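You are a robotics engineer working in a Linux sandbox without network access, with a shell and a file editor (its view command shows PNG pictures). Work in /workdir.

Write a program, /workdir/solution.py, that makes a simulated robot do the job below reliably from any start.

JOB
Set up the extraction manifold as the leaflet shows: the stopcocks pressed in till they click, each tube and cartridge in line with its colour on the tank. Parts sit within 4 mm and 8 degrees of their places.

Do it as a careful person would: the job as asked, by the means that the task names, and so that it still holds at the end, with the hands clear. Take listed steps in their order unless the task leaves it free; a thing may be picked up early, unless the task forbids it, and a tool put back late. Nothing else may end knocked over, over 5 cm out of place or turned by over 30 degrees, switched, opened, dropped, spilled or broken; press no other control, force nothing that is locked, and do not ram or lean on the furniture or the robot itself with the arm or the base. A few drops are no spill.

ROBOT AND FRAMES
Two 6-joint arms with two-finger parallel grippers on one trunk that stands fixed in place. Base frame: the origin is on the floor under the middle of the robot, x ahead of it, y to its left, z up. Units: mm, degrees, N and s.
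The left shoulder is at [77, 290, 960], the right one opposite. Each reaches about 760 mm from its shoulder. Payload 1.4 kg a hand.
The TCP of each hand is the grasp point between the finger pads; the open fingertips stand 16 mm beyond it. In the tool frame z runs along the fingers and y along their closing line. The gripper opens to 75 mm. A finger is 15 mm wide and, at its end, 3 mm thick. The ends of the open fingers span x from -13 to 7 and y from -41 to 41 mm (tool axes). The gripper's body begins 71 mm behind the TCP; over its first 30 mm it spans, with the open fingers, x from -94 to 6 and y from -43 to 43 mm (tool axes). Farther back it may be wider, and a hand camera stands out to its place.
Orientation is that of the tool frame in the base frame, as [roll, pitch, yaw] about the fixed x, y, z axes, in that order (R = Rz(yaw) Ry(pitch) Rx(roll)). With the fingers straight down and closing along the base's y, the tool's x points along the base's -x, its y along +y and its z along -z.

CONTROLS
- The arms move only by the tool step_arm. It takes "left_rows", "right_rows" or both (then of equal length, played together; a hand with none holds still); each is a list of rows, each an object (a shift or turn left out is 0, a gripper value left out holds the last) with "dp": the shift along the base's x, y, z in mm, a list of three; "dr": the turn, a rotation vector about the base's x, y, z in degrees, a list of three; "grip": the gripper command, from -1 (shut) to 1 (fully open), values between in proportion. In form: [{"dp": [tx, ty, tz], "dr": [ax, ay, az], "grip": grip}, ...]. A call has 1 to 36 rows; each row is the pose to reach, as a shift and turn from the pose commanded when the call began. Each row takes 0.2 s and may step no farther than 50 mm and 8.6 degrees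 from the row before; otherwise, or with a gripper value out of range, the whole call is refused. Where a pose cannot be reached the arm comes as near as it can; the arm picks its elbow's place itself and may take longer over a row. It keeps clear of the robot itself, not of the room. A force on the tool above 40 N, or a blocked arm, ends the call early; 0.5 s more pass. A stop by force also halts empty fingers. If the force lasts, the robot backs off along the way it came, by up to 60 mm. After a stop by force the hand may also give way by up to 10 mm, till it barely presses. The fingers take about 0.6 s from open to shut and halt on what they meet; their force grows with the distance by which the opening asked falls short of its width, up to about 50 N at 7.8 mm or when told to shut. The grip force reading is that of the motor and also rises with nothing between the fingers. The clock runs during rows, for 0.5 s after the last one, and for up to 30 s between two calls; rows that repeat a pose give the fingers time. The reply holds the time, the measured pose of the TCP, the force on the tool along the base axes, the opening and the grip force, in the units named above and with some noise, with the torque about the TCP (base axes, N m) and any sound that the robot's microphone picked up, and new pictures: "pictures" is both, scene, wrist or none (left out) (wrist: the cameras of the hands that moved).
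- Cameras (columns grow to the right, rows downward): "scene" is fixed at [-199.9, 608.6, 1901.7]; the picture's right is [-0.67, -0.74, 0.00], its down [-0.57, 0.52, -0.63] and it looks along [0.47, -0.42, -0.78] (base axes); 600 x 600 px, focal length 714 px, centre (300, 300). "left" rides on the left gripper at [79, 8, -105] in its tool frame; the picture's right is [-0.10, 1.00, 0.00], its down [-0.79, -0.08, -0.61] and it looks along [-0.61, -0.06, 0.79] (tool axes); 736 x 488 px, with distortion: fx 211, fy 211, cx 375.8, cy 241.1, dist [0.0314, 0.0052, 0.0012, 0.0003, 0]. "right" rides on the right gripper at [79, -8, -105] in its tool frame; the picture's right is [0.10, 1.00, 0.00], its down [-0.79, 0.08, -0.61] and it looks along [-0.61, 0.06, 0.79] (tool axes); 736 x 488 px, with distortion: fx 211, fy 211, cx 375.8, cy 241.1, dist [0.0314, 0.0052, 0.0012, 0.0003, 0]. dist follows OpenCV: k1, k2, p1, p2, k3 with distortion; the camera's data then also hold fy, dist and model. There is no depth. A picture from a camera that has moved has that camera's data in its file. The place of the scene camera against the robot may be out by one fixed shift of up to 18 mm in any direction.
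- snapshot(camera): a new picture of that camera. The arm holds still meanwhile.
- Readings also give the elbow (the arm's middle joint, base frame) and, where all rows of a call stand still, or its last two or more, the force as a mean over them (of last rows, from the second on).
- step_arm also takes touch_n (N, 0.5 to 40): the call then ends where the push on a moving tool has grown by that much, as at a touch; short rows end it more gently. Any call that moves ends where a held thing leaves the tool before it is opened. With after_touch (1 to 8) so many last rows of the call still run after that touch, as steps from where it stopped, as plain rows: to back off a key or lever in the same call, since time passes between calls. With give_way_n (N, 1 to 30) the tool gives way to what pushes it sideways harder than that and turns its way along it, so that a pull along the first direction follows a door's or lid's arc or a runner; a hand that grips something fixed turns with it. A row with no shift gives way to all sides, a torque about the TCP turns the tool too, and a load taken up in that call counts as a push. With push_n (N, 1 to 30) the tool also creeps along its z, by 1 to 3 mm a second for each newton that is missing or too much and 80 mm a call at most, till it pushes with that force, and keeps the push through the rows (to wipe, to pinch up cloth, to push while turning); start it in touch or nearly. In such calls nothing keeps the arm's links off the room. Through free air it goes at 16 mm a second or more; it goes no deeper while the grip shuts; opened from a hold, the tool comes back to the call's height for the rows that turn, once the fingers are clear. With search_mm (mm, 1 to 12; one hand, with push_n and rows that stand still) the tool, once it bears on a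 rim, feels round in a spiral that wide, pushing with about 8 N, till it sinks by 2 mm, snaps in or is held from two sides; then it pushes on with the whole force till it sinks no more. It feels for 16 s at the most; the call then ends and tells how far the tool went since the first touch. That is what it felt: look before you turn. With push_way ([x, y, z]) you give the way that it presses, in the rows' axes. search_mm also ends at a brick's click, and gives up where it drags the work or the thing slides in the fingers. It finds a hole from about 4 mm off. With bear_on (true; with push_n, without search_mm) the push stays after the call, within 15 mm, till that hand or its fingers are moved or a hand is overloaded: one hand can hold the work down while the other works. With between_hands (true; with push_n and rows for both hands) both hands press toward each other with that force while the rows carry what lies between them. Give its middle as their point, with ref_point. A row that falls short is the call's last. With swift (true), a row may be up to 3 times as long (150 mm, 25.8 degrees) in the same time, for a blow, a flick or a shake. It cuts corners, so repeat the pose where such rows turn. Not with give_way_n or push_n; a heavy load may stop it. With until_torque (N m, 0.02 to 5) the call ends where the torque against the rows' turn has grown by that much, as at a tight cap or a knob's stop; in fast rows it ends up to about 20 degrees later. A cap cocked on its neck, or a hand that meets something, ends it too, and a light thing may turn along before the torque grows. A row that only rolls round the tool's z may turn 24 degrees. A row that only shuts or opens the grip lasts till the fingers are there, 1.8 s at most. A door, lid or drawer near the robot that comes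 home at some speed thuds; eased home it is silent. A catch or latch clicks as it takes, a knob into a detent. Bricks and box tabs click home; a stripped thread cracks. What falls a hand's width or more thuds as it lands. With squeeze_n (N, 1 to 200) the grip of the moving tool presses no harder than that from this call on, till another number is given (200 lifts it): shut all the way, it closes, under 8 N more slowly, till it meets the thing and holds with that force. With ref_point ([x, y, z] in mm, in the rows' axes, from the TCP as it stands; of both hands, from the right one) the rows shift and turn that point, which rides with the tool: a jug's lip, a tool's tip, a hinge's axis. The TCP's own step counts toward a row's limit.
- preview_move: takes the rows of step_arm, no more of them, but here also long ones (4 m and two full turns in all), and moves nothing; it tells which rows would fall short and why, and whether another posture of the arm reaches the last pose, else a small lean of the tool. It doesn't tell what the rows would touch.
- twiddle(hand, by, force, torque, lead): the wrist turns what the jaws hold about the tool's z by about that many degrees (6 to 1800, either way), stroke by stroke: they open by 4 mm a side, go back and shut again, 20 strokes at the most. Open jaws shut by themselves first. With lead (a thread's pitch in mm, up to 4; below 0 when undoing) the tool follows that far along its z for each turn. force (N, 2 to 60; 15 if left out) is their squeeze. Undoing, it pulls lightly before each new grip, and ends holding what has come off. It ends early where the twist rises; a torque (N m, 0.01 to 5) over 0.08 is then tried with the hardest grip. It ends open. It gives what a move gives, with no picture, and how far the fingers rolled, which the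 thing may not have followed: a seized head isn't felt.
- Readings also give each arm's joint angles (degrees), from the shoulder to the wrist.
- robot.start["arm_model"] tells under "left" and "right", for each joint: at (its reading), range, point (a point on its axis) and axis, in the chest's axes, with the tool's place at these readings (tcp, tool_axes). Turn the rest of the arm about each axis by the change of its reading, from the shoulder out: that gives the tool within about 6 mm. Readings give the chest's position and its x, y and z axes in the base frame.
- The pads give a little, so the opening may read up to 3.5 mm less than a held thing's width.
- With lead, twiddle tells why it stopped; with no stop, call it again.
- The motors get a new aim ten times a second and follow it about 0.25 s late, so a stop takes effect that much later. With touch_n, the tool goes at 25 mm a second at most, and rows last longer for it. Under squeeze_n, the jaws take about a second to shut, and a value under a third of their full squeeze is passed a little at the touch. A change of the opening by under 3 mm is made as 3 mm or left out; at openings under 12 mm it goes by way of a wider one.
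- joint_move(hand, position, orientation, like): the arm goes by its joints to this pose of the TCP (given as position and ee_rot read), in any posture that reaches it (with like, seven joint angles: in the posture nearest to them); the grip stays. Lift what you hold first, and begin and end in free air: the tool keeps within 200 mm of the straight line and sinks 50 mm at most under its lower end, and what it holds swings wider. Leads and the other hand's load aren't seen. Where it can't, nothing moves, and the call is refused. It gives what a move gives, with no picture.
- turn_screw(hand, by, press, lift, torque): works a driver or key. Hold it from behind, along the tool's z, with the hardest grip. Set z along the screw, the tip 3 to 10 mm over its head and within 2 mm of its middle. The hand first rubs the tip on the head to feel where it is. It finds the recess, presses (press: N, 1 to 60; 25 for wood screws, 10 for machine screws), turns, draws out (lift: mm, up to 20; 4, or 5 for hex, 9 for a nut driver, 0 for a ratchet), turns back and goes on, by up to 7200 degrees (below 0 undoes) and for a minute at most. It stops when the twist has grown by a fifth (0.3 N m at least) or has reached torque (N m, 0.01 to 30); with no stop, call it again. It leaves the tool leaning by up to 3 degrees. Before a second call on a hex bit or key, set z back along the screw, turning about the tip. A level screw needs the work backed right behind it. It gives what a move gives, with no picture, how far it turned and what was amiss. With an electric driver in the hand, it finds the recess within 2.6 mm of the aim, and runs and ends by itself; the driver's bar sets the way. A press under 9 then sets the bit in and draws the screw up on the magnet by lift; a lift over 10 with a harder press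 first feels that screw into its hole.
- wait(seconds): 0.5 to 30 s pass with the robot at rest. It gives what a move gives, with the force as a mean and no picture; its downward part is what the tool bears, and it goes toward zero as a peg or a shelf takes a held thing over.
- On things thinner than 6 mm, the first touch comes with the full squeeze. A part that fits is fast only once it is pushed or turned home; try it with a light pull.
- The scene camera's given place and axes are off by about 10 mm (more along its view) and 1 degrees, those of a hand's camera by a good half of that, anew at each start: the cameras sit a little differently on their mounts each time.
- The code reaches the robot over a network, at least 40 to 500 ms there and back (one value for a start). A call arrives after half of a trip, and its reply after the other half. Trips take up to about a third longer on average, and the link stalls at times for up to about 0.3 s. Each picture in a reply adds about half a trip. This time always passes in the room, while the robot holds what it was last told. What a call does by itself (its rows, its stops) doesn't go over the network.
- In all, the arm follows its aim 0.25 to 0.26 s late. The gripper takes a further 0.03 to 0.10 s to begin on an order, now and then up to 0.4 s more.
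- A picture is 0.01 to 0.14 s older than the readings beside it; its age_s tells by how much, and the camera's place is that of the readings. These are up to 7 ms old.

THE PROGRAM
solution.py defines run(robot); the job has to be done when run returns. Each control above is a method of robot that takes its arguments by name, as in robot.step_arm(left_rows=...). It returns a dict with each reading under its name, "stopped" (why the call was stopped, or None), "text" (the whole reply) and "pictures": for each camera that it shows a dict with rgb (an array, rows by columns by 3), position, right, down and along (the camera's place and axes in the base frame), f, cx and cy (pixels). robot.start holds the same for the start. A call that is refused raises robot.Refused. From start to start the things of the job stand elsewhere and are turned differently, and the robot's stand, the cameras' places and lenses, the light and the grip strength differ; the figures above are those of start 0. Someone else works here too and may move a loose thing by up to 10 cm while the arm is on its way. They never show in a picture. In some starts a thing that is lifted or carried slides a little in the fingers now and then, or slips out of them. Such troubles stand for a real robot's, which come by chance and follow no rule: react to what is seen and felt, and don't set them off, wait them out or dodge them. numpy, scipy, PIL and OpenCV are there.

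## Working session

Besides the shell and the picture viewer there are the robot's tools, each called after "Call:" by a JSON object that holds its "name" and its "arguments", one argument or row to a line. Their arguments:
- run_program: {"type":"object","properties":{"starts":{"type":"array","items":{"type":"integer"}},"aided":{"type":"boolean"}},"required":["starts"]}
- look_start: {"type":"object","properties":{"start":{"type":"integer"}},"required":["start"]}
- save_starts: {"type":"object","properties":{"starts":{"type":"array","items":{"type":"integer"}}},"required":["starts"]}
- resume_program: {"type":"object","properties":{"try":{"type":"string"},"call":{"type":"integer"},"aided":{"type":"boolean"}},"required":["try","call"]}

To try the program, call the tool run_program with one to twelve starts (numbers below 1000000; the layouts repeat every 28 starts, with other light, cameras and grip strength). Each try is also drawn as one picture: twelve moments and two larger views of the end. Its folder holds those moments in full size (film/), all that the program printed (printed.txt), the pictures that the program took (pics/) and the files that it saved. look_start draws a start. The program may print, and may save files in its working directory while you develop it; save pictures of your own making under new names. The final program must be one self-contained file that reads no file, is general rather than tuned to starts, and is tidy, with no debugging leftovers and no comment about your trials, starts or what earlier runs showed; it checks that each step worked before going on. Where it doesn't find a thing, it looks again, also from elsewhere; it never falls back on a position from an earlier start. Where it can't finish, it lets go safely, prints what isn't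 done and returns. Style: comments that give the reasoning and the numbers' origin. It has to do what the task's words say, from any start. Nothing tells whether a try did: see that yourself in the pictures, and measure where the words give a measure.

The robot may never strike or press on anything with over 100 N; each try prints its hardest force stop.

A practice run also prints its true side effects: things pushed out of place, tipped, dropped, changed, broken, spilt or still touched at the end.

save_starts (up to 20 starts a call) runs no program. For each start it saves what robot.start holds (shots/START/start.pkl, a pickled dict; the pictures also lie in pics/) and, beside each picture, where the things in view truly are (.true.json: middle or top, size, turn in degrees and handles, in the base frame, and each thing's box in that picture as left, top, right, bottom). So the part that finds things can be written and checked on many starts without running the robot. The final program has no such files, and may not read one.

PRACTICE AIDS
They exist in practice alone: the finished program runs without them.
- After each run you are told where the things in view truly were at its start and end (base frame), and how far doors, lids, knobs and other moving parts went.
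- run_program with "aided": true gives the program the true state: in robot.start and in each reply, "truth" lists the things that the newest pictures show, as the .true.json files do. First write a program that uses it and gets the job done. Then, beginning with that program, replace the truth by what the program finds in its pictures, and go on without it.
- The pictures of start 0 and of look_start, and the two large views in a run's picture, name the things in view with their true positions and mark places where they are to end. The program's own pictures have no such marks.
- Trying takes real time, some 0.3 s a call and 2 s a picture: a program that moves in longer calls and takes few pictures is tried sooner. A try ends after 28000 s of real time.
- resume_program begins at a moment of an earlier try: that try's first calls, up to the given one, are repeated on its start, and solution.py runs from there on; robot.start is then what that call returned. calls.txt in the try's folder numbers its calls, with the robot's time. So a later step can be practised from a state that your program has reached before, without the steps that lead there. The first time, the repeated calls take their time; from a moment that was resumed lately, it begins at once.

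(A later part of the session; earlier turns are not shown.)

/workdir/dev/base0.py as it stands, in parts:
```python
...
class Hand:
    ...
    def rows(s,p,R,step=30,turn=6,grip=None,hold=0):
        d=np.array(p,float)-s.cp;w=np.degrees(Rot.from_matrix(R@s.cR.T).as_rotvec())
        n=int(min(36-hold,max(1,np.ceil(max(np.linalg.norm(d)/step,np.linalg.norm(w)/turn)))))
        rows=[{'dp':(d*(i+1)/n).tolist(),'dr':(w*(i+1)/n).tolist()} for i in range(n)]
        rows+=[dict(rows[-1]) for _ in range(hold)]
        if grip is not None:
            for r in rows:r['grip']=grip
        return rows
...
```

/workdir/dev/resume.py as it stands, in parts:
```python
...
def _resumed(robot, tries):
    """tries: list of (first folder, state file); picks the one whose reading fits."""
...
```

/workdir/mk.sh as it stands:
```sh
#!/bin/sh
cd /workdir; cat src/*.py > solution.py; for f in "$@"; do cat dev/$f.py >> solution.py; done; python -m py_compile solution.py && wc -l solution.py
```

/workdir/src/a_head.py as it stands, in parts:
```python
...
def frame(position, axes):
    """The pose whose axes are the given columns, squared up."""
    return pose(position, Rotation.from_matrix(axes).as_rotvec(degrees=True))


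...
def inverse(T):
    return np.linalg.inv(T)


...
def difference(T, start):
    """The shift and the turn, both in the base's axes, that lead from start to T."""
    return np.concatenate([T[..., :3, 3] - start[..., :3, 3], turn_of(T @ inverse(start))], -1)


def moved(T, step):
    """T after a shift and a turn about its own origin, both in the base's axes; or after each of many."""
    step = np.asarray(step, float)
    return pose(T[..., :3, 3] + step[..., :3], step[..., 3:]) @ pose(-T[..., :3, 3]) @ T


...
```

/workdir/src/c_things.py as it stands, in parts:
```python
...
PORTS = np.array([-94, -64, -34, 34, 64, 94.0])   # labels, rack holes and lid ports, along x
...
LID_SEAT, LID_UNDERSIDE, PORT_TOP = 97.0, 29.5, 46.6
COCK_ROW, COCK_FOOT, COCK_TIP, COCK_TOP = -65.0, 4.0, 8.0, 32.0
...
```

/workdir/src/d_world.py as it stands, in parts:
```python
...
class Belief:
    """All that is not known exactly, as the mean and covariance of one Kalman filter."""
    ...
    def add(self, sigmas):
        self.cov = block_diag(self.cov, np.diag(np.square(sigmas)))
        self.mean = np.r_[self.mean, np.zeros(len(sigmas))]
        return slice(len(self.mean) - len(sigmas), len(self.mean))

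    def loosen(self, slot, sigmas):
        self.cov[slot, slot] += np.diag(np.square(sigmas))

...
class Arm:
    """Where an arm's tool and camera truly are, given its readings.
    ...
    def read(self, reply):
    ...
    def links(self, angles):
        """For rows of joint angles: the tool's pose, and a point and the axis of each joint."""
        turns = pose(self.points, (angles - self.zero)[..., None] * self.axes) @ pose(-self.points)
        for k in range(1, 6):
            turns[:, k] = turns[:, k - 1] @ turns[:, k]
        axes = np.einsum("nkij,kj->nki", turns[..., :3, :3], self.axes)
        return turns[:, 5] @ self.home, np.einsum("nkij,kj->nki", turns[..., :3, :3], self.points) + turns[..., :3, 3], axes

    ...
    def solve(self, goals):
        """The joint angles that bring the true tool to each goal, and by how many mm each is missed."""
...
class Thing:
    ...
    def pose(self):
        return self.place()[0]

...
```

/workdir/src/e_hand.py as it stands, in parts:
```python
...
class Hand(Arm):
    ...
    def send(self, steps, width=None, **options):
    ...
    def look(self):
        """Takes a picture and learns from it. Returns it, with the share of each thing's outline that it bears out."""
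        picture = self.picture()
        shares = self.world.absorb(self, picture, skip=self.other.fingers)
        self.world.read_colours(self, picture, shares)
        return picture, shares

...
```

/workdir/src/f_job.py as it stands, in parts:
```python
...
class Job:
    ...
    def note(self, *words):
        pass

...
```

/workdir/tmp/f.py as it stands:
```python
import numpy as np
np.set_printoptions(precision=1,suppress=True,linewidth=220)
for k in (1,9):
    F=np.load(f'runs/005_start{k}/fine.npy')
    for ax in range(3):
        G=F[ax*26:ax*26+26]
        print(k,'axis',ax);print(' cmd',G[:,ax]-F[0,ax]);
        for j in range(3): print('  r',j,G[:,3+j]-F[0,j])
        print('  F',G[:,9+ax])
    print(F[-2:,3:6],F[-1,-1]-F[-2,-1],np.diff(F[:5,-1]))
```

```bash
cd /workdir && cat src/*.py > tmp/lib.py && cat > dev/stiff.py <<'E'
import sys,pickle; sys.path.insert(0,'/workdir/tmp')
from lib import *
np.set_printoptions(precision=2,suppress=True,linewidth=200)
s0=pickle.load(open('/workdir/runs/006_start1/calls.pkl','rb'))[0]
s,c=pickle.load(open('/workdir/runs/007_start1/calls.pkl','rb'))
a=Arm(Belief(),'right',s0)
def jac(q):
    tool,pts,ax=a.links(q[None]); return np.concatenate([np.cross(ax[0],tool[0,:3,3]-pts[0])/1000,ax[0]],1).T, tool[0]
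def ik(T,q):
    for _ in range(30):
        J,t=jac(q); d=difference(T,t); q=q+np.degrees(np.linalg.solve(J,np.r_[d[:3]/1000,np.radians(d[3:])]))
    return q
words=set()
for n,k,r in c:
    for l in r['text'].split('\n'): words.add(l.split(':')[0])
print(words)
for lo,hi in ((57,108),(133,183)):
    cmd=None; rows=[]
    for i,(n,k,r) in enumerate(c[lo-1:hi],lo):
        if n!='step_arm' or 'right_rows' not in k: continue
        a.read(r); J,t=jac(a.angles)
        d=k['right_rows'][-1]
        cmd=t if cmd is None else moved(cmd,d['dp']+d['dr'])
        qc=ik(cmd,a.angles); w=np.r_[a.force,r['right_wrist_torque']]
        rows.append(np.r_[qc-a.angles,J.T@w])
        print(i,qc-a.angles,J.T@w,w)
    R=np.array(rows)
    for j in range(6):
        p=np.polyfit(np.radians(R[:,j]),R[:,6+j],1); print(j,p,np.std(R[:,6+j]-np.polyval(p,np.radians(R[:,j]))),np.ptp(R[:,j]))
E
python dev/stiff.py
```

```text
{'right_finger_force', 'right_elbow', 'right_ee_rot', 'right_position', "left joints allow a turn about the tool's z of", 'left_wrist_torque', 'left_joint angles', 'time_s', 'taken', 'left_ee_rot', "right joints allow a turn about the tool's z of", 'right_wrist_torque', 'right_mean force', 'left_elbow', 'right_width', 'right_force', 'left hand out of reach, approached as far as the arm can', 'left_finger_force', 'right_joint angles', 'left_width', 'chest position', 'left_force', 'chest axes', 'left_position', 'left_mean force'}
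57 [ 0.  0. -0.  0.  0.  0.] [-0.06  0.34  0.48  0.36  0.   -0.01] [-1.05 -1.12 -0.41  0.02  0.06  0.02]
58 [ 0.1   0.04 -0.02 -0.12  0.    0.  ] [-0.04  0.04  0.02  0.   -0.02  0.01] [ 0.08 -0.04 -0.06  0.02  0.02  0.01]
61 [ 0.2   0.08  0.25 -0.14  0.2   0.1 ] [ 0.03 -0.42 -0.27 -0.09  0.02 -0.01] [-0.04  0.03  0.69 -0.01  0.01  0.  ]
62 [ 0.2   0.13  0.32 -0.15  0.3   0.1 ] [ 0.04 -0.63 -0.51 -0.26  0.    0.05] [ 0.34  0.46  0.95  0.03  0.01 -0.03]
65 [ 0.2   0.29 -0.23  0.04  0.3   0.1 ] [ 0.18 -0.49 -0.75 -0.53 -0.08  0.06] [ 1.75  2.04  0.65 -0.03  0.03 -0.04]
66 [ 0.2   0.34 -0.18  0.03  0.3   0.1 ] [ 0.33 -0.62 -0.57 -0.29 -0.04 -0.03] [ 0.44  1.08  1.01 -0.08  0.    0.  ]
69 [ 0.2   0.41 -0.44  0.63  0.2   0.1 ] [ 0.17 -1.29 -1.29 -0.76 -0.04  0.06] [ 1.79  2.05  1.85 -0.01 -0.01 -0.03]
70 [ 0.2   0.37 -0.01  0.33  0.2   0.2 ] [-0.43 -0.6   0.48  0.72  0.37 -0.13] [-3.41 -3.88  1.44 -0.06  0.   -0.05]
73 [0.2  0.34 0.32 0.24 0.2  0.2 ] [-0.03 -1.2  -0.42  0.08  0.15 -0.06] [-1.49 -1.42  2.17 -0.04  0.05  0.  ]
74 [0.2  0.42 0.23 0.55 0.   0.4 ] [ 0.45 -2.84 -1.65 -0.5   0.07  0.04] [-1.32 -0.17  4.72 -0.01  0.1  -0.04]
77 [ 0.1   0.6   0.14  0.76 -0.3   0.7 ] [ 0.52 -3.97 -2.61 -0.97  0.06 -0.04] [-0.26  0.76  6.49 -0.08  0.1   0.04]
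78 [-0.    0.68  0.25  0.67 -0.5   0.8 ] [ 0.77 -4.55 -2.7  -0.83  0.1  -0.03] [-1.81 -0.07  7.59 -0.08  0.14  0.01]
81 [ 0.    0.77  0.44  0.69 -0.5   1.  ] [ 1.03 -5.37 -2.94 -0.71  0.25 -0.16] [-3.31 -0.78  9.22 -0.26  0.13 -0.04]
82 [-0.    0.76  0.43  0.61 -0.7   1.1 ] [ 1.27 -6.28 -3.29 -0.77  0.22 -0.08] [-4.81 -1.74 10.62 -0.09  0.12  0.01]
85 [-0.1   0.85  0.51  0.74 -1.    1.1 ] [ 1.36 -6.83 -3.6  -0.89  0.24 -0.05] [-5.19 -1.89 11.47 -0.05  0.12  0.  ]
86 [-0.1   0.95  0.68  0.57 -1.1   1.2 ] [ 1.25 -6.65 -3.17 -0.55  0.37 -0.11] [-6.53 -3.31 11.31 -0.07  0.07 -0.01]
89 [-0.2   1.05  0.65  0.7  -1.4   1.2 ] [ 1.45 -7.38 -3.68 -0.77  0.33 -0.09] [-6.56 -2.96 12.49 -0.06  0.11  0.01]
90 [-0.2   1.06  0.91  0.63 -1.4   1.3 ] [ 1.13 -7.01 -2.24  0.41  0.63 -0.19] [-11.55  -8.19  12.45  -0.01   0.13   0.02]
93 [-0.1   1.17  0.77  1.07 -1.5   1.3 ] [ 1.46 -8.12 -3.85 -0.69  0.47 -0.13] [-7.97 -4.18 13.81 -0.08  0.11 -0.01]
94 [-0.2   1.28  0.82  1.1  -1.7   1.3 ] [ 1.43 -8.32 -3.77 -0.56  0.51 -0.17] [-8.79 -5.05 14.27 -0.09  0.14  0.02]
97 [-0.1   1.29  0.76  1.65 -1.8   1.4 ] [ 1.24 -8.41 -3.63 -0.44  0.63 -0.17] [-9.61 -6.09 14.46 -0.06  0.12 -0.01]
98 [-0.1   1.41  0.6   2.29 -1.9   1.5 ] [ 1.27 -8.9  -3.92 -0.57  0.63 -0.21] [-9.71 -6.24 15.23 -0.07  0.12  0.05]
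101 [-0.1   1.29  0.46  2.55 -1.8   1.4 ] [ 1.39 -8.25 -3.59 -0.49  0.56 -0.19] [-9.5  -5.81 14.11 -0.06  0.09  0.04]
102 [-0.1   1.18  0.32  2.7  -1.6   1.4 ] [ 1.69 -7.42 -3.2  -0.43  0.38 -0.11] [-9.19 -4.9  12.65 -0.01  0.08  0.03]
103 [-0.1   1.17  0.17  2.67 -1.5   1.3 ] [ 1.44 -6.86 -2.82 -0.28  0.44 -0.1 ] [-9.05 -5.23 11.71  0.01  0.04  0.  ]
104 [-0.1   1.06  0.01  2.83 -1.3   1.2 ] [ 1.16 -5.9  -2.5  -0.29  0.39 -0.11] [-7.31 -4.21 10.09 -0.04  0.04 -0.01]
105 [ 0.    0.95 -0.05  2.8  -1.1   1.1 ] [ 0.43 -3.97 -1.4   0.06  0.41 -0.13] [-5.83 -4.38  6.9  -0.02  0.    0.  ]
106 [ 0.    0.85 -0.12  2.87 -0.9   1.1 ] [-0.09 -2.78 -0.79  0.22  0.47 -0.17] [-4.51 -4.26  4.92 -0.05 -0.05 -0.01]
107 [ 0.1   0.75 -0.19  2.94 -0.7   1.  ] [-0.4  -1.89 -0.42  0.22  0.44 -0.13] [-3.36 -3.84  3.27  0.01 -0.12 -0.01]
108 [ 0.1   0.56  0.03  2.81 -0.5   0.9 ] [-0.18 -1.64 -0.15  0.4   0.39 -0.17] [-3.99 -4.02  2.98 -0.03 -0.1   0.02]
0 [-227.19    0.74] 0.3783593347716528 0.4000000000000128
1 [-402.28    0.89] 1.052010559908219 1.4121998867929335
2 [-173.3    -1.17] 1.0220785844261142 1.3518619989709535
3 [ 3.22 -0.37] 0.43672622301199115 3.089749985581353
4 [-14.88   0.09] 0.10949342703957557 2.2000000000000313
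5 [-7.06  0.02] 0.0482704355598236 1.4999999999999964
133 [-0.  0. -0.  0. -0. -0.] [ 0.05 -0.79 -0.59 -0.25  0.02  0.02] [ 0.07  0.26  1.33 -0.03  0.03 -0.04]
134 [-0.   -0.11  0.    0.51 -0.   -0.  ] [-0.09 -0.77 -0.51 -0.19  0.05 -0.01] [ 0.01 -0.14  1.32 -0.05  0.04 -0.02]
137 [-0.   -0.11  0.3   0.41 -0.   -0.  ] [-0.05 -0.94  0.02  0.23  0.05  0.03] [-2.65 -2.46  1.5   0.01  0.04 -0.02]
138 [-0.   -0.01  0.09  1.02 -0.   -0.  ] [-0.13 -1.47 -1.23 -0.58  0.04 -0.01] [ 0.89  0.56  2.42 -0.03  0.04 -0.01]
141 [-0.   -0.11  0.07  1.34 -0.   -0.  ] [-0.07 -0.69 -0.69 -0.4  -0.01 -0.01] [ 0.81  0.52  0.99  0.05 -0.05  0.03]
142 [ 0.1  -0.1   0.25  1.05 -0.   -0.  ] [-0.06 -1.04 -0.89 -0.45  0.02  0.03] [ 0.63  0.49  1.63  0.03  0.01 -0.02]
145 [-0.   -0.2   0.23  1.07 -0.   -0.  ] [-0.04 -0.72 -0.35 -0.14  0.03  0.  ] [-0.63 -0.63  1.08  0.03 -0.03 -0.01]
146 [-0.   -0.28  0.3   0.98 -0.   -0.  ] [ 0.3  -0.9  -0.2   0.03 -0.07  0.03] [-2.02 -1.22  1.46  0.01  0.02  0.01]
149 [-0.   -0.17  0.47  1.2  -0.   -0.  ] [-0.15 -1.8  -1.21 -0.5   0.08 -0.03] [-0.04 -0.31  2.96 -0.06  0.04 -0.02]
150 [-0.   -0.15  0.53  1.32 -0.   -0.  ] [-0.1  -2.16 -1.19 -0.43  0.06 -0.02] [-1.14 -1.24  3.51 -0.04  0.04  0.  ]
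153 [-0.   -0.03  0.29  1.95 -0.   -0.  ] [-0.25 -2.25 -1.78 -0.82  0.04  0.01] [ 1.1   0.44  3.64 -0.01  0.08  0.02]
154 [-0.   -0.01  0.34  2.07 -0.    0.1 ] [-0.16 -2.47 -1.65 -0.69  0.07 -0.04] [-0.1  -0.41  4.04 -0.07  0.06  0.  ]
157 [0.   0.12 0.29 2.4  0.   0.1 ] [-0.08 -2.74 -1.77 -0.73  0.01  0.01] [-0.44 -0.63  4.44 -0.02  0.09  0.03]
158 [-0.    0.25  0.23  2.83 -0.    0.1 ] [ 0.02 -2.77 -1.69 -0.67  0.    0.01] [-0.94 -0.82  4.52 -0.04  0.1   0.01]
161 [-0.    0.28  0.27  3.06 -0.    0.1 ] [-0.14 -3.05 -1.64 -0.63  0.06  0.02] [-1.84 -1.95  4.88  0.01  0.06  0.  ]
162 [-0.    0.31  0.3   3.29 -0.    0.1 ] [-0.17 -3.17 -2.02 -0.86  0.08 -0.02] [-0.64 -0.9   5.09 -0.04  0.05 -0.01]
165 [-0.    0.35  0.23  3.82 -0.    0.1 ] [-0.07 -3.54 -2.28 -0.96  0.08 -0.02] [-0.77 -0.76  5.71 -0.07  0.06 -0.04]
166 [-0.    0.39  0.26  4.26 -0.    0.1 ] [-0.22 -3.76 -2.5  -1.07  0.1  -0.06] [-0.27 -0.68  6.07 -0.1   0.07 -0.01]
169 [-0.1   0.43  0.28  4.49 -0.    0.1 ] [-0.24 -4.16 -2.81 -1.26  0.07 -0.02] [-0.2  -0.72  6.57 -0.01  0.05  0.02]
170 [-0.1   0.48  0.39  4.73 -0.    0.2 ] [-0.11 -4.11 -2.7  -1.18  0.06 -0.03] [-0.59 -0.75  6.57 -0.06  0.07  0.  ]
173 [-0.    0.42  0.3   5.17 -0.    0.2 ] [-0.11 -4.55 -3.03 -1.35  0.06  0.01] [-0.52 -0.67  7.24 -0.03  0.09 -0.01]
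174 [-0.    0.48  0.31  5.71 -0.    0.2 ] [-0.28 -4.78 -3.08 -1.38  0.1  -0.03] [-0.84 -1.34  7.53 -0.02  0.04  0.01]
177 [-0.1   0.32  0.2   5.97 -0.    0.2 ] [ 0.07 -3.52 -1.98 -0.86  0.03  0.01] [-2.12 -1.77  5.47  0.03  0.   -0.01]
178 [-0.1   0.28  0.09  6.03 -0.    0.2 ] [-0.   -2.99 -1.84 -0.87  0.03  0.02] [-1.22 -1.09  4.51  0.09 -0.06 -0.01]
179 [-0.    0.13  0.08  5.99 -0.    0.2 ] [ 0.22 -2.65 -2.21 -1.13 -0.07  0.01] [ 1.04  1.34  3.98  0.06 -0.06  0.02]
180 [-0.   -0.01  0.16  5.76 -0.    0.2 ] [ 0.01 -2.44 -1.75 -0.86  0.02  0.01] [-0.02  0.04  3.68  0.06 -0.05 -0.02]
181 [-0.   -0.05  0.03  5.72 -0.    0.2 ] [ 0.23 -2.25 -1.78 -0.88 -0.06  0.02] [ 0.47  0.88  3.44  0.04 -0.02  0.01]
182 [-0.    0.01  0.    5.29 -0.    0.2 ] [-0.01 -1.78 -1.51 -0.79  0.01 -0.02] [ 0.91  0.8   2.65  0.04 -0.07  0.  ]
183 [ 0.1   0.01 -0.6   1.99  0.2   0.4 ] [ 0.13 -0.82 -0.7  -0.36 -0.    0.02] [ 0.27  0.59  1.25  0.01 -0.02 -0.04]
0 [24.61 -0.05] 0.1381787397997553 0.20000000000000995
1 [-282.69   -1.89] 0.5233876833102181 0.7611594421743533
2 [-65.31  -1.35] 0.7987846097521851 1.128132712141479
3 [-9.34 -0.19] 0.22601531797170793 6.031350098513347
4 [-10.54   0.03] 0.043677736366645084 0.20000000000004547
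5 [ 0.71 -0.  ] 0.022537859414555293 0.40000000000000835
```

```bash
cd /workdir && cat > dev/ex5.py <<'E'
def _run(robot):
    job = _resumed(robot, [("006_start1", "007_start1/s0072.pkl")])
    h = job.right; part = h.held
    h.send(np.zeros((2, 6)))
    K = np.array([200, 350, 200, 10, 10, 10.])
    q0 = h.angles.copy(); tool, pts, ax = h.links(q0[None])
    arms = np.cross(ax[0], tool[0, :3, 3] - pts[0]) / 1000
    aim = lambda F: h.links((q0 - np.degrees(arms @ F / K))[None])[0][0]
    seat = lambda: job.lid.pose() @ pose((PORTS[0], 0, PORT_TOP - COCK_TIP))
    demand = np.zeros(3); hist = [aim(demand)]
    for k, f in enumerate(np.arange(0, 38, 2.0)):
        demand = demand + 2 * Z + 0.4 * (f * Z - h.force)
        new = aim(demand); st = difference(new, hist[-1]); hist.append(new)
        rep = h.send([st * .34, st * .67, st, st, st, st])
        h.load = -h.force[2] / 9.81
        if k % 3 == 2:
            job.world.belief.loosen(part.slot, [.3, .3, 1, 1, 1, .3]); job.world.belief.loosen(h.rest, [1, 1, 1, .3, .3, .3])
            h.look(); h.other.look()
        extra = [l for l in rep["text"].split("\n") if not l.startswith(("left_", "right_", "chest", "time", "right joints", "left joints"))]
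        job.note("press", f + 2, demand, difference(part.pose(), seat()), h.force, h.angles - q0, difference(new, hist[0]), extra)
        if rep["stopped"] or "click" in rep["text"]: break
    if not rep["stopped"]:
        for a, b in zip(hist[::-1], hist[-2::-1]):
            st = difference(b, a); h.send([st * .5, st])
    h.load = 0
    h.look(); h.other.look()
    for k in range(4):
        h.send([[0, 0, 3, 0, 0, 0]] * 3)
    h.look(); h.other.look()
E
./mk.sh debug resume ex5; sed -n 412,416p runs/007_start1/calls.txt
```

```text
1161 solution.py
412 529.3 s step_arm
413 529.4 s snapshot
414 530.7 s snapshot
415 533.0 s step_arm
416 534.3 s step_arm
```

Call:
{"name": "resume_program", "arguments": {
  "try": "007_start1",
  "call": 414,
  "aided": true
}}

```text
start 1: the program ran to its end; ended at 583 s after 34 calls; force stops 0; side effects: spe cock5 is still touched; picture: runs/008_start1/film.png
truly, at the start (base frame, mm): manifold tank middle [529.0, 29.0, 802.0], turned -89.0 degrees; manifold rack middle [554.0, -263.0, 803.0], turned -88.0 degrees; manifold lid middle [416.0, 339.0, 780.0], turned -83.0 degrees; collection tube middle [547.0, 295.0, 798.0], turned -83.0 degrees; collection tube middle [532.0, 414.0, 798.0], turned -83.0 degrees; collection tube middle [527.0, 454.0, 798.0], turned -83.0 degrees; collection tube middle [542.0, 335.0, 798.0], turned -83.0 degrees; collection tube middle [552.0, 255.0, 798.0], turned -83.0 degrees; collection tube middle [537.0, 374.0, 798.0], turned -83.0 degrees; extraction cartridge middle [444.0, -246.0, 785.0], turned -88.0 degrees; extraction cartridge middle [447.0, -366.0, 785.0], turned -88.0 degrees; extraction cartridge middle [445.0, -286.0, 785.0], turned -88.0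 degrees; extraction cartridge middle [442.0, -166.0, 785.0], turned -88.0 degrees; extraction cartridge middle [443.0, -206.0, 785.0], turned -88.0 degrees; extraction cartridge middle [446.0, -326.0, 785.0], turned -88.0 degrees; stopcock middle [373.0, -168.0, 768.0], turned -88.0 degrees
truly, at the end (base frame, mm): manifold tank middle [531.0, 30.0, 802.0], turned -90.0 degrees; manifold rack middle [546.0, 41.0, 803.0], turned -90.0 degrees; manifold lid middle [543.0, 42.0, 869.0], turned -90.0 degrees; collection tube middle [546.0, 107.0, 804.0], turned -72.0 degrees; collection tube middle [547.0, 136.0, 804.0], turned -92.0 degrees; collection tube middle [547.0, 75.0, 804.0], turned -121.0 degrees; collection tube middle [546.0, 8.0, 804.0], turned -100.0 degrees; collection tube middle [546.0, -53.0, 804.0], turned -87.0 degrees; collection tube middle [546.0, -23.0, 804.0], turned -100.0 degrees; extraction cartridge middle [444.0, -246.0, 785.0], turned -88.0 degrees; extraction cartridge middle [447.0, -366.0, 785.0], turned -88.0 degrees; extraction cartridge middle [445.0, -286.0, 785.0], turned -88.0 degrees; extraction cartridge middle [442.0, -166.0, 785.0], turned -88.0 degrees; extraction cartridge middle [443.0, -206.0, 785.0], turned -88.0 degrees; extraction cartridge middle [446.0, -326.0, 785.0], turned -88.0 degrees; stopcock middle [373.0, -168.0, 768.0], turned -88.0 degrees
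real 244
```

```bash
cd /workdir && cut -c1-300 runs/008_start1/log.txt
```

```text
0 resumed (np.float64(0.38637033051560227), '006_start1')
1     step r 2 [0. 0. 0.] [0. 0. 0.]  -> [540.0, 136.6, 910.4] F [0.1, -0.9, 2.3] w 11.0 51.3 
2     step r 6 [-3.5 -2.4 -6. ] [-0.9  1.2  0.2]  -> [540.9, 137.1, 909.9] F [-3.3, -3.4, 3.1] w 11.0 50.5 
2 * press 2.0 [ 0.1 -0.   1.3] [ 3.2  1.5  1.9  0.6 -1.   0.5] [-2.4 -2.5  3.2] [ 0.   0.1  0.4 -0.9  0.1 -0.2] [-3.5 -2.4 -6.  -0.9  1.2  0.2] []
3     step r 6 [ -6.3  -7.6 -10.5] [-2.4  2.1  0. ]  -> [539.7, 136.8, 909.2] F [3.2, 3.5, 6.3] w 11.0 51.3 
3 * press 4.0 [1.  1.  2.8] [ 2.5  1.3  2.2  0.5 -1.1  0.4] [0.6 0.7 5.5] [ 0.1 -0.1  0.7 -0.8  0.3 -0.1] [ -9.8 -10.  -16.5  -3.4   3.2   0.2] []
4     step r 6 [-3.1 -1.7 -4.9] [-0.6  1.   0.2]  -> [539.1, 136.9, 908.6] F [2.7, 3.3, 6.5] w 11.0 50.6 
5   look r jump [-1.  -1.  -1.5 -0.   0.   0. ] tank 1.00 tube B 0.94 rack 0.34 lid 0.80 tube 0.00 stopc* 0.57 ('held', array([-0.1,  0.1, -0. , -0.2, -0.1,  0.1]))
6   look l jump [-0.  -0.2 -0.2  0.  -0.  -0. ] tank 0.81 tube B 1.00 rack 0.19 lid 0.48 tube 0.00 stopc* 0.64 ('held', array([ 0.2, -0. ,  0.2,  0.2,  1.4, -0.1]))
6 * press 6.0 [0.8 0.7 4.2] [ 1.4  0.4  0.8  0.2 -0.   0.3] [2.6 3.1 7.2] [ 0.1 -0.2  1.2 -1.3  0.3 -0.1] [-12.9 -11.6 -21.4  -4.    4.2   0.5] []
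7     step r 6 [-1.3  2.6 -2. ] [0.5 0.4 0.5]  -> [538.3, 138.4, 908.1] F [-2.0, -3.4, 7.5] w 11.0 51.1 
7 * press 8.0 [-0.3 -0.5  5.7] [ 0.5  1.9  0.2 -0.1  0.5  0.5] [-2.9 -3.1  7. ] [ 0.2  0.3  0.  -0.1 -0.1  0. ] [-14.3  -9.1 -23.4  -3.5   4.6   1. ] []
8     step r 6 [-10.  -11.3 -14.2] [-3.4  3.   0.1]  -> [537.8, 136.3, 905.6] F [-0.1, 0.3, 10.5] w 11.0 50.8 
8 * press 10.0 [0.9 0.8 8.1] [ 0.8 -0.3 -0.6 -0.4  0.7  0.5] [-0.2 -0.4 10.7] [ 0.1  0.3  0.3  0.2 -0.2 -0.1] [-24.2 -20.4 -37.6  -6.9   7.7   1.1] []
9     step r 6 [-5.2 -4.7 -7. ] [-1.4  1.6  0.2]  -> [537.5, 135.6, 904.8] F [0.3, 0.7, 10.6] w 11.0 51.0 
10   look r jump [-0.5  0.5  2.1  0.5 -0.4 -0.1] tank 0.43 tube B 0.94 rack 0.06 lid 0.97 tube 0.00 stopc* 0.50 ('held', array([-0.2,  0. , -0.1, -0.2,  0. ,  0.1]))
11   look l jump [-0.  -0.   0.1  0.  -0.  -0. ] tank 0.79 tube B 1.00 rack 0.20 lid 0.50 tube 0.00 stopc* 0.67 ('held', array([ 0.1,  0. ,  0.5,  0.2,  1.4, -0.1]))
11 * press 12.0 [1.  0.9 9.8] [ 0.7  0.1  0.8 -0.3  1.8  0.2] [ 1.1  0.5 10.8] [ 0.   0.1  0.7 -0.1 -0.3  0. ] [-29.5 -25.1 -44.6  -8.3   9.3   1.2] []
12     step r 6 [-5.9 -5.1 -8.1] [-1.4  1.8  0.2]  -> [537.1, 135.5, 903.5] F [2.5, 1.0, 15.3] w 11.0 50.7 
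12 * press 14.0 [ 0.5  0.7 12.3] [1.4 0.3 1.3 0.  1.4 0.2] [ 2.1  1.7 14.7] [ 0.  -0.2  1.6 -0.9 -0.4  0. ] [-35.4 -30.2 -52.7  -9.7  11.1   1.5] []
13     step r 6 [-2.5 -0.8 -3.7] [-0.2  0.8  0.2]  -> [536.9, 135.3, 902.8] F [-0.2, -0.5, 16.2] w 11.0 51.1 
13 * press 16.0 [-0.3  0.  14. ] [ 1.4 -0.1  0.9 -0.2  1.7  0.2] [-0.5 -0.4 15.7] [ 0.   0.1  1.1 -0.2 -0.5  0. ] [-37.9 -31.  -56.4 -10.   11.9   1.7] []
14     step r 6 [-7.2 -6.1 -7.9] [-1.7  2.   0.2]  -> [535.7, 134.6, 899.4] F [1.7, 1.6, 19.4] w 11.0 51.1 
15   look r jump [-0.4  0.8  1.7  0.4 -0.1  0.1] tank 0.57 tube B 0.94 rack 0.04 lid 0.95 tube 0.00 stopc* 0.62 ('held', array([-0. ,  0.1,  0. , -0.1, -0.2, -0.2]))
16   look l jump [-0.1 -0.1  0.1  0.  -0.  -0. ] tank 0.75 tube B 1.00 rack 0.21 lid 0.51 tube 0.00 stopc* 0.62 ('held', array([ 0. , -0. ,  0.2,  0.2,  0.4,  0.1]))
16 * press 18.0 [-0.1  0.2 16.1] [ 0.7  0.3  0.3 -0.4  2.1  0.2] [ 0.9  1.9 18.7] [ 0.   0.3  0.9  0.3 -0.5  0.2] [-45.1 -37.1 -64.3 -11.7  13.9   1.9] []
17     step r 6 [-4.4 -0.5 -4.4] [-0.2  1.2  0.4]  -> [534.4, 136.1, 898.3] F [1.0, 0.4, 19.0] w 11.0 50.9 
17 * press 20.0 [-0.5 -0.6 17.8] [-0.5  1.7 -0.7 -0.5  2.3  0.5] [ 0.2 -0.6 19.2] [ 0.1  0.3  1.1  0.3 -0.9  0.1] [-49.5 -37.6 -68.7 -11.9  15.1   2.4] []
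18     step r 6 [-7.1 -7.4 -7.5] [-1.9  2.   0.1]  -> [534.9, 135.3, 896.6] F [2.0, 1.6, 20.3] w 11.0 50.4 {'heard': 'snap'}
18 * press 22.0 [-0.5 -0.3 20.1] [ 0.3  0.8 -2.  -0.8  2.5  0.8] [ 1.4  1.  20.5] [ 0.   0.6  0.7  0.7 -1.2 -0.1] [-56.6 -45.  -76.2 -13.8  17.1   2.5] ['heard: snap']
19     step r 6 [-6.6 -4.9 -6.7] [-1.2  1.8  0.2]  -> [533.2, 135.8, 893.7] F [4.7, 3.9, 22.2] w 11.0 50.2 
20   look r jump [ 1.5 -0.6  2.6  0.4 -0.2 -0.4] tank 0.53 tube B 0.83 rack 0.05 lid 0.97 tube 0.00 stopc* 0.59 ('held', array([-0.7,  0. , -0.4, -0.1,  0. , -0.1]))
21   look l jump [ 0. -0.  0.  0. -0.  0.] tank 0.73 tube B 1.00 rack 0.17 lid 0.47 tube 0.00 stopc* 0.48 ('held', array([ 0.1, -0. , -0.2,  0. , -0. ,  0. ]))
21 * press 24.0 [-1.1 -0.8 22.7] [ 0.6  0.6 -0.7 -0.4  2.5  0.6] [ 4.5  4.  22.1] [ 0.   0.7  1.2  0.3 -1.5 -0.1] [-63.2 -49.9 -82.9 -15.   19.    2.7] []
22     step r 6 [-3.1  0.7 -4.4] [0.3 1.  0.2]  -> [532.9, 135.8, 888.9] F [3.1, 1.5, 20.9] w 11.0 51.2 
22 * press 26.0 [-2.9 -2.3 25.5] [ 0.   0.8 -5.8 -0.6  2.9  0.9] [ 2.5  1.4 22.3] [-0.1  0.9  1.6  0.  -1.9 -0.1] [-66.3 -49.2 -87.3 -14.7  19.9   3.1] []
23     step r 6 [-8.2 -6.7 -8. ] [-1.5  2.3  0.2]  -> [531.8, 136.0, 887.1] F [3.6, 2.9, 25.3] w 11.4 50.5 
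23 * press 28.0 [-3.9 -2.9 29. ] [-0.8  1.5 -6.5 -0.3  3.2  1.4] [ 2.9  1.8 24.9] [-0.1  0.8  1.9 -0.1 -2.5  0. ] [-74.5 -55.8 -95.3 -16.2  22.3   3.3] []
24     step r 6 [-7.  -5.3 -6.7] [-1.2  2.   0.1]  -> [543.2, 140.1, 904.3] F [-3.7, -3.8, 6.3] w 11.4 51.2 {'stopped': 'stopped in row 6 (right hand): the arm was blocked; the commanded pose is now the measured one', 'stops so far': 1, 'stopped in row 6 (right hand)': 'the arm was blocked; the comm
25   look r jump [ 0.  0. -0. -0.  0. -0.] tube B 0.00 rack 0.11 lid 0.05 tube 0.00 stopc* 0.48 ('held', array([-1. ,  0.1, -0.7, -0.2,  0.2,  0. ]))
26   look l jump [ 0.  -0.   0.1  0.  -0.  -0. ] tank 0.02 tube B 1.00 rack 0.11 lid 0.27 tube 0.00 stopc* 0.00 ('held', array([-0., -0., -0., -0., -0., -0.]))
26 * press 30.0 [-5.1 -3.6 32.3] [13.2  7.1 15.4  2.  -0.9  0.6] [ 3.9  4.1 28.7] [-0.2  0.2  2.  -3.9 -1.  -0.6] [ -81.6  -61.2 -102.   -17.4   24.3    3.5] ['stops so far: 1', 'stopped in row 6 (right hand): the arm was blocked; the commanded pose is now the measured one']
27   look r jump [-1.3 -2.   2.  -0.1 -0.8 -0.2] tank 0.67 tube B 0.92 rack 0.35 lid 0.45 tube 0.00 stopc* 0.48 ('held', array([-0. ,  0.1, -0. , -0. ,  0. , -0.1]))
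28   look l jump [-0.1  0.   0.1  0.   0.   0. ] tank 0.02 tube B 1.00 rack 0.12 lid 0.35 tube 0.00 stopc* 0.56 ('held', array([ 0.2, -0. ,  0.1,  0.2,  0.9, -0. ]))
29     step r 3 [0. 0. 3.] [0. 0. 0.]  -> [542.3, 140.6, 905.4] F [-3.2, -3.8, 4.6] w 11.4 50.7 {'stops so far': 1}
30     step r 3 [0. 0. 3.] [0. 0. 0.]  -> [541.3, 140.7, 905.8] F [-1.7, -2.0, 2.7] w 11.4 51.4 {'stops so far': 1}
31     step r 3 [0. 0. 3.] [0. 0. 0.]  -> [540.2, 140.5, 906.5] F [1.1, -0.6, 0.1] w 11.4 52.9 {'stops so far': 1}
32     step r 3 [0. 0. 3.] [0. 0. 0.]  -> [540.3, 139.8, 907.0] F [1.0, -0.5, 0.9] w 11.4 51.2 {'stops so far': 1}
33   look r jump [ 0.7 -0.7 -0.8  0.  -0.1 -0.2] tank 0.35 tube B 0.93 rack 0.02 lid 0.56 tube 0.00 stopc* 0.52 ('held', array([-0. ,  0.1,  0. , -0.1, -0.1, -0.1]))
34   look l jump [ 0.1  0.  -0.1  0.  -0.  -0. ] tank 0.01 tube B 1.00 rack 0.13 lid 0.47 tube 0.00 stopc* 0.58 ('held', array([-0.1, -0. , -0.1, -0. , -0.6,  0.1]))
```

```bash
cd /workdir && cat > dev/slip.py <<'E'
import sys,pickle; sys.path.insert(0,'/workdir/tmp')
from lib import *
np.set_printoptions(precision=2,suppress=True,linewidth=200,floatmode='fixed')
s0=pickle.load(open('/workdir/runs/006_start1/calls.pkl','rb'))[0]
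s,c=pickle.load(open('/workdir/runs/007_start1/calls.pkl','rb'))
a=Arm(Belief(),'right',s0)
def jac(q):
    tool,pts,ax=a.links(q[None]); return np.concatenate([np.cross(ax[0],tool[0,:3,3]-pts[0])/1000,ax[0]],1).T, tool[0]
def ik(T,q):
    for _ in range(30):
        J,t=jac(q); d=difference(T,t); q=q+np.degrees(np.linalg.solve(J,np.r_[d[:3]/1000,np.radians(d[3:])]))
    return q
for lo,hi in ((6,13),(21,68),(124,134)):
    cmd=None
    for i,(n,k,r) in enumerate(c[lo-1:hi],lo):
        if n!='step_arm' or 'right_rows' not in k: continue
        a.read(r); q=ik(a.reading,a.angles);J,t=jac(q)
        d=k['right_rows'][-1]
        if cmd is None: cmd=a.reading; qc0=q0=q
        else: cmd=moved(cmd,d['dp']+d['dr'])
        qc=ik(cmd,q); w=np.r_[a.force,r['right_wrist_torque']]
        print(i,'dcmd',(qc-qc0)[:5],'dq',(q-q0)[:5],'err',(qc-q)[:5],'tau',(J.T@w)[:5], r['time_s'])
        qc0,q0=qc,q
E
python dev/slip.py
```

```text
6 dcmd [-0.00  0.00 -0.00  0.00 -0.00] dq [0.00 0.00 0.00 0.00 0.00] err [-0.00  0.00 -0.00  0.00 -0.00] tau [-0.08 -0.52 -0.41 -0.18 -0.02] 451.9
7 dcmd [ -0.01   9.96   1.16 -11.37   0.05] dq [  0.25  10.47   1.62 -12.94   0.01] err [-0.26 -0.51 -0.46  1.57  0.04] tau [-0.24 -0.54 -0.30 -0.19  0.01] 453.9
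9 dcmd [-0.06 -0.44 -0.26  1.11  0.06] dq [-0.08 -0.52 -0.57  1.72  0.03] err [-0.25 -0.43 -0.15  0.96  0.06] tau [-0.28  0.20 -0.18 -0.03  0.21] 456.4
10 dcmd [-0.02 -0.05  0.18 -0.21  0.02] dq [-0.18 -0.31  0.14  0.14  0.02] err [-0.08 -0.17 -0.11  0.60  0.06] tau [-0.12  0.12  0.05  0.05  0.06] 457.3
11 dcmd [ 0.12  0.20  0.05 -0.30 -0.00] dq [ 0.27  0.29  0.13 -0.45  0.05] err [-0.23 -0.26 -0.19  0.76  0.01] tau [-0.04 -0.08  0.22  0.09 -0.05] 458.2
12 dcmd [-0.10 -0.04 -0.07  0.09 -0.05] dq [-0.19 -0.06 -0.06  0.16 -0.06] err [-0.14 -0.24 -0.20  0.68  0.03] tau [-0.13  0.02 -0.11 -0.02  0.07] 459.1
13 dcmd [-0.00  0.00 -0.00 -0.00 -0.00] dq [ 0.04  0.01  0.02 -0.08  0.04] err [-0.18 -0.25 -0.22  0.76 -0.02] tau [ 0.05 -0.07 -0.05 -0.02 -0.07] 460.3
21 dcmd [ 0.00 -0.00  0.00 -0.00  0.00] dq [0.00 0.00 0.00 0.00 0.00] err [ 0.00 -0.00  0.00 -0.00  0.00] tau [-0.56 -0.26 -0.15 -0.03  0.13] 476.8
22 dcmd [-0.01 -0.14  2.70 -2.71  0.03] dq [ 0.01  0.05  2.05 -2.09  0.01] err [-0.01 -0.18  0.65 -0.62  0.02] tau [-0.42 -0.77 -0.53 -0.20  0.17] 477.9
23 dcmd [-0.01 -0.14  1.00 -1.01  0.02] dq [ 0.04  0.04  0.58 -0.61  0.03] err [-0.07 -0.36  1.08 -1.02  0.01] tau [-0.66 -0.97 -0.59 -0.19  0.23] 478.8
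24 dcmd [-0.05 -0.17  0.54 -0.52 -0.01] dq [-0.08 -0.09  0.33 -0.26 -0.06] err [-0.04 -0.45  1.29 -1.28  0.07] tau [-0.36  0.35  0.57  0.45  0.12] 479.7
27 dcmd [ 0.09 -0.20  0.44 -0.47  0.03] dq [ 0.15 -0.18  1.59 -1.82  0.09] err [-0.10 -0.47  0.14  0.07  0.01] tau [ 0.09  0.60  0.38  0.13 -0.07] 482.8
28 dcmd [-0.05 -0.08 -0.79  0.96 -0.05] dq [ 0.00 -0.02 -0.78  0.78 -0.10] err [-0.15 -0.53  0.13  0.24  0.06] tau [-0.48  0.61  0.56  0.32  0.09] 483.7
29 dcmd [-0.06 -0.07 -0.14  0.31  0.02] dq [-0.04 -0.25  0.22 -0.18 -0.00] err [-0.17 -0.35 -0.22  0.74  0.08] tau [ 0.12  0.15 -0.49 -0.57 -0.18] 484.6
30 dcmd [-0.03  0.12 -0.29  0.45  0.02] dq [ 0.01  0.19 -0.96  1.05  0.30] err [-0.21 -0.42  0.45  0.14 -0.20] tau [-0.21  0.22 -0.01 -0.10 -0.01] 485.5
31 dcmd [-0.05 -0.04  0.50 -0.40 -0.22] dq [-0.02 -0.21  1.25 -0.63 -0.06] err [-0.24 -0.25 -0.30  0.36 -0.36] tau [ 0.76 -0.52 -1.46 -1.24 -0.37] 486.4
32 dcmd [-0.04  0.13 -0.49  0.09 -0.18] dq [-0.02  0.20 -0.93  0.41  0.01] err [-0.26 -0.32  0.14  0.03 -0.54] tau [0.08 0.93 1.21 0.84 0.06] 487.3
35 dcmd [ 0.03  0.62 -1.19  0.89 -0.13] dq [ 0.05  0.22 -0.73  0.43  0.00] err [-0.28  0.07 -0.31  0.50 -0.67] tau [-1.17  0.48  1.15  0.99  0.44] 490.7
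36 dcmd [-0.02  0.42 -0.54  0.51 -0.14] dq [ 0.04  0.42 -0.30 -0.00  0.03] err [-0.35  0.07 -0.55  1.02 -0.84] tau [-1.13  0.22  0.69  0.64  0.40] 491.6
37 dcmd [-0.07  0.05 -0.24  0.47 -0.17] dq [-0.11  0.41 -0.92  1.22 -0.20] err [-0.31 -0.28  0.13  0.27 -0.80] tau [-0.18 -0.14 -0.56 -0.55 -0.05] 492.6
38 dcmd [ 0.01 -0.31  0.59 -0.56 -0.01] dq [-0.01 -0.06  0.09 -0.03 -0.01] err [-0.29 -0.54  0.63 -0.26 -0.81] tau [ 0.42 -0.42 -0.65 -0.51 -0.15] 493.4
39 dcmd [ 0.02 -0.27  0.52 -0.53 -0.01] dq [ 0.05 -0.20  0.76 -0.58 -0.04] err [-0.32 -0.61  0.39 -0.21 -0.77] tau [ 0.44 -0.09 -0.64 -0.63 -0.22] 494.4
40 dcmd [-0.03 -0.12 -0.05 -0.10  0.02] dq [-0.12 -0.54  0.79 -0.61 -0.20] err [-0.23 -0.19 -0.46  0.30 -0.55] tau [ 0.82  0.34 -0.25 -0.40 -0.28] 495.4
41 dcmd [ 0.06  0.29 -0.64  0.37  0.18] dq [ 0.04  0.10 -0.20  0.16  0.21] err [-0.21 -0.01 -0.90  0.50 -0.58] tau [-0.02 -0.07 -0.67 -0.66 -0.13] 496.3
42 dcmd [ 0.02  0.20 -0.48  0.23  0.01] dq [-0.02  0.32 -1.41  0.41 -0.13] err [-0.17 -0.13  0.03  0.33 -0.44] tau [-0.59  0.41  1.10  0.98  0.32] 497.1
43 dcmd [ 0.03 -0.08  0.71 -0.13  0.11] dq [ 0.07 -0.01  0.25  0.19  0.02] err [-0.21 -0.21  0.50  0.00 -0.34] tau [ 0.01 -0.11 -0.24 -0.21 -0.04] 498.0
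44 dcmd [-0.03 -0.09  0.53 -0.30  0.09] dq [-0.06 -0.18  1.53 -1.03  0.01] err [-0.18 -0.11 -0.50  0.73 -0.26] tau [ 0.11 -0.40 -0.80 -0.66 -0.07] 499.0
47 dcmd [ 0.03 -0.32  0.36 -0.56  0.30] dq [ 0.08  0.12 -1.27  0.91  0.26] err [-0.23 -0.55  1.12 -0.74 -0.22] tau [-0.62  0.35  0.99  0.88  0.29] 502.2
48 dcmd [-0.03 -0.40  1.33 -1.25  0.09] dq [-0.10 -0.37  1.73 -1.39  0.31] err [-0.16 -0.58  0.72 -0.59 -0.45] tau [ 0.54 -0.19 -1.01 -0.94 -0.28] 503.1
49 dcmd [ 0.05 -0.13 -0.03 -0.13 -0.16] dq [ 0.06 -0.23  0.26 -0.38 -0.10] err [-0.17 -0.48  0.43 -0.34 -0.52] tau [ 0.66  0.47 -0.56 -0.74 -0.34] 504.1
50 dcmd [ 0.00  0.05 -0.24  0.18 -0.09] dq [-0.01 -0.05  0.21  0.02 -0.13] err [-0.16 -0.38 -0.02 -0.17 -0.47] tau [ 0.29  0.28 -0.45 -0.57 -0.18] 505.0
51 dcmd [ 0.01  0.09 -0.41  0.17  0.02] dq [ 0.06  0.16 -0.86  0.30  0.10] err [-0.21 -0.45  0.43 -0.30 -0.55] tau [-0.29  0.80  0.78  0.46  0.10] 505.9
52 dcmd [-0.03 -0.05  0.28 -0.05 -0.06] dq [ 0.08 -0.07  0.39 -0.19  0.08] err [-0.32 -0.43  0.33 -0.16 -0.69] tau [ 0.44  0.08 -0.38 -0.43 -0.20] 506.8
53 dcmd [-0.10  0.01 -0.03  0.11 -0.12] dq [-0.13  0.11  0.03  0.17 -0.07] err [-0.29 -0.53  0.26 -0.22 -0.74] tau [-0.03  0.47  0.36  0.18  0.01] 507.7
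54 dcmd [ 0.01 -0.08 -0.06 -0.02 -0.06] dq [ 0.06 -0.02 -0.01 -0.06  0.07] err [-0.34 -0.58  0.21 -0.18 -0.87] tau [-0.15  0.55  0.55  0.33  0.07] 508.6
57 dcmd [-0.00  0.03  0.39 -0.43 -0.00] dq [-0.00 -0.08  0.09 -0.03 -0.10] err [-0.34 -0.47  0.51 -0.58 -0.77] tau [-0.06  0.34  0.48  0.36  0.00] 512.3
58 dcmd [-0.00  0.04  0.39 -0.42 -0.00] dq [-0.05  0.05  0.32 -0.39 -0.04] err [-0.29 -0.48  0.57 -0.61 -0.73] tau [-0.04  0.04  0.02  0.00 -0.02] 513.6
61 dcmd [ 0.00  0.04  0.38 -0.42  0.00] dq [-0.08 -0.17  0.46 -0.57 -0.22] err [-0.20 -0.27  0.49 -0.46 -0.52] tau [ 0.03 -0.42 -0.27 -0.09  0.02] 517.8
62 dcmd [ 0.00  0.05  0.37 -0.41  0.00] dq [ 0.01  0.02  0.38 -0.39  0.01] err [-0.21 -0.24  0.48 -0.48 -0.52] tau [ 0.04 -0.63 -0.51 -0.26  0.00] 519.0
65 dcmd [-0.00  0.05  0.36 -0.41 -0.00] dq [-0.00  0.01  0.69 -0.57  0.07] err [-0.21 -0.20  0.16 -0.33 -0.60] tau [ 0.18 -0.49 -0.75 -0.53 -0.08] 522.7
66 dcmd [-0.00  0.06  0.35 -0.41  0.00] dq [ 0.03  0.05  0.27 -0.31  0.02] err [-0.24 -0.19  0.24 -0.42 -0.62] tau [ 0.33 -0.62 -0.57 -0.29 -0.04] 524.0
125 dcmd [ 0.00 -0.00 -0.00  0.00  0.00] dq [0.00 0.00 0.00 0.00 0.00] err [ 0.00 -0.00 -0.00  0.00  0.00] tau [-0.06  0.73  0.70  0.26  0.01] 606.4
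126 dcmd [ 34.61  57.20 -72.49  14.96   3.89] dq [ 34.49  57.18 -72.41  14.60   3.77] err [ 0.11  0.02 -0.08  0.37  0.12] tau [-0.77  0.54  1.40  0.97  0.26] 610.2
127 dcmd [ 0.13  0.46  1.97 -2.10  0.09] dq [ 0.15 -0.16  2.83 -2.27  0.14] err [ 0.10  0.64 -0.94  0.53  0.08] tau [ 0.22 -0.47 -0.49 -0.24 -0.04] 611.1
128 dcmd [ 0.01  0.88  0.84 -1.79 -0.02] dq [-0.06  1.16  0.02 -1.08 -0.05] err [ 0.17  0.36 -0.11 -0.18  0.11] tau [-0.03 -0.25  0.02  0.08  0.00] 612.2
129 dcmd [ 0.06 -0.03  0.81 -0.92  0.02] dq [ 0.09  0.09  0.69 -0.68  0.08] err [ 0.14  0.24  0.01 -0.42  0.05] tau [-0.21 -0.62  0.36  0.40  0.06] 613.1
130 dcmd [-0.01 -0.10  0.26 -0.38 -0.05] dq [-0.00 -0.06  0.13 -0.17 -0.01] err [ 0.13  0.19  0.15 -0.63  0.01] tau [-0.57 -0.43  0.25  0.30  0.20] 614.0
133 dcmd [ 0.00  0.09  0.30 -0.39  0.00] dq [-0.02  0.02  0.18 -0.20 -0.11] err [ 0.14  0.27  0.26 -0.82  0.11] tau [ 0.05 -0.79 -0.59 -0.25  0.02] 617.6
134 dcmd [-0.00  0.10  0.29 -0.39 -0.00] dq [ 0.01  0.18  0.31 -0.98  0.09] err [ 0.13  0.19  0.25 -0.23  0.02] tau [-0.09 -0.77 -0.51 -0.19  0.05] 618.9
```

```bash
cd /workdir && ls runs/007_start1/pics | tail -4; python - <<'E'
import sys,pickle,glob,json; sys.path.insert(0,'/workdir/tmp')
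from lib import *
np.set_printoptions(precision=2,suppress=True,linewidth=200,floatmode='fixed')
s0=pickle.load(open('/workdir/runs/006_start1/calls.pkl','rb'))[0]
s,c=pickle.load(open('/workdir/runs/007_start1/calls.pkl','rb'))
print(c[4][2].keys(), c[4][2]['text'])
A={n:Arm(Belief(),n,s0) for n in('left','right')}
fs=sorted(f for f in glob.glob('runs/007_start1/pics/*.json') if 'true' not in f)
snaps=[i for i,x in enumerate(c) if x[0]=='snapshot']
print(len(fs),len(snaps),fs[:5])
fs=fs[-len(snaps):]
k=0
for i,(n,kw,r) in enumerate(c):
    if n=='step_arm':
        for a in A.values(): a.read(r)
    else:
        d=json.load(open(fs[k]));k+=1
        a=A[kw['camera']]
        T=frame(d['position'],np.transpose([d[x] for x in('right','down','along')]))@inverse(a.lens)
        if i<70: print(i+1,kw['camera'],fs[k-1][-14:],difference(T,a.reading),d.get('age_s'))
E
```

```text
577_right.json
577_right.png
578_left.json
578_left.png
dict_keys(['stopped', 'text', 'taken', 'truth']) taken
66 66 ['runs/007_start1/pics/390_right.json', 'runs/007_start1/pics/393_right.json', 'runs/007_start1/pics/399_right.json', 'runs/007_start1/pics/401_right.json', 'runs/007_start1/pics/411_left.json']
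5 right 390_right.json [ 0.19 -0.26 -1.25  0.00  0.02  0.04] 0.029
8 right 393_right.json [ 0.14 -0.13 -1.27 -0.03  0.07  0.10] 0.019
14 right 399_right.json [ 0.03 -0.12 -1.11  0.03 -0.01  0.11] 0.031
16 right 401_right.json [ 0.22 -0.49 -1.02  0.02  0.01  0.10] 0.022
25 left /411_left.json [-0.16  0.09  0.57 -0.00 -0.03  0.05] 0.027
26 right 412_right.json [ 0.21 -0.33 -1.84 -0.07  0.07  0.09] 0.045
33 left /419_left.json [-0.27  0.08  0.62 -0.01 -0.00  0.05] 0.043
34 right 420_right.json [ 0.18 -0.25 -0.97 -0.02 -0.05  0.07] 0.031
45 left /431_left.json [ 0.21 -0.15  0.90  0.04 -0.01  0.11] 0.034
46 right 432_right.json [ 0.14  0.51 -0.01  0.02 -0.08  0.11] 0.019
55 left /442_left.json [ 0.20 -0.27  0.91  0.03 -0.01  0.10] 0.016
56 right 443_right.json [ 0.04 -0.34 -0.92  0.03  0.01  0.17] 0.041
59 right 446_right.json [-0.03 -0.40 -1.25 -0.02 -0.00  0.05] 0.022
60 left /447_left.json [ 0.41 -0.37  0.74  0.00 -0.01  0.11] 0.029
63 right 450_right.json [ 0.41  0.02 -0.90 -0.02  0.04  0.05] 0.028
64 left /451_left.json [ 0.40 -0.28  0.74 -0.00 -0.01  0.10] 0.021
67 right 454_right.json [ 0.13 -0.30 -1.30 -0.00  0.04  0.12] 0.03
68 left /455_left.json [ 0.40 -0.29  0.86 -0.00 -0.01  0.10] 0.039
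```

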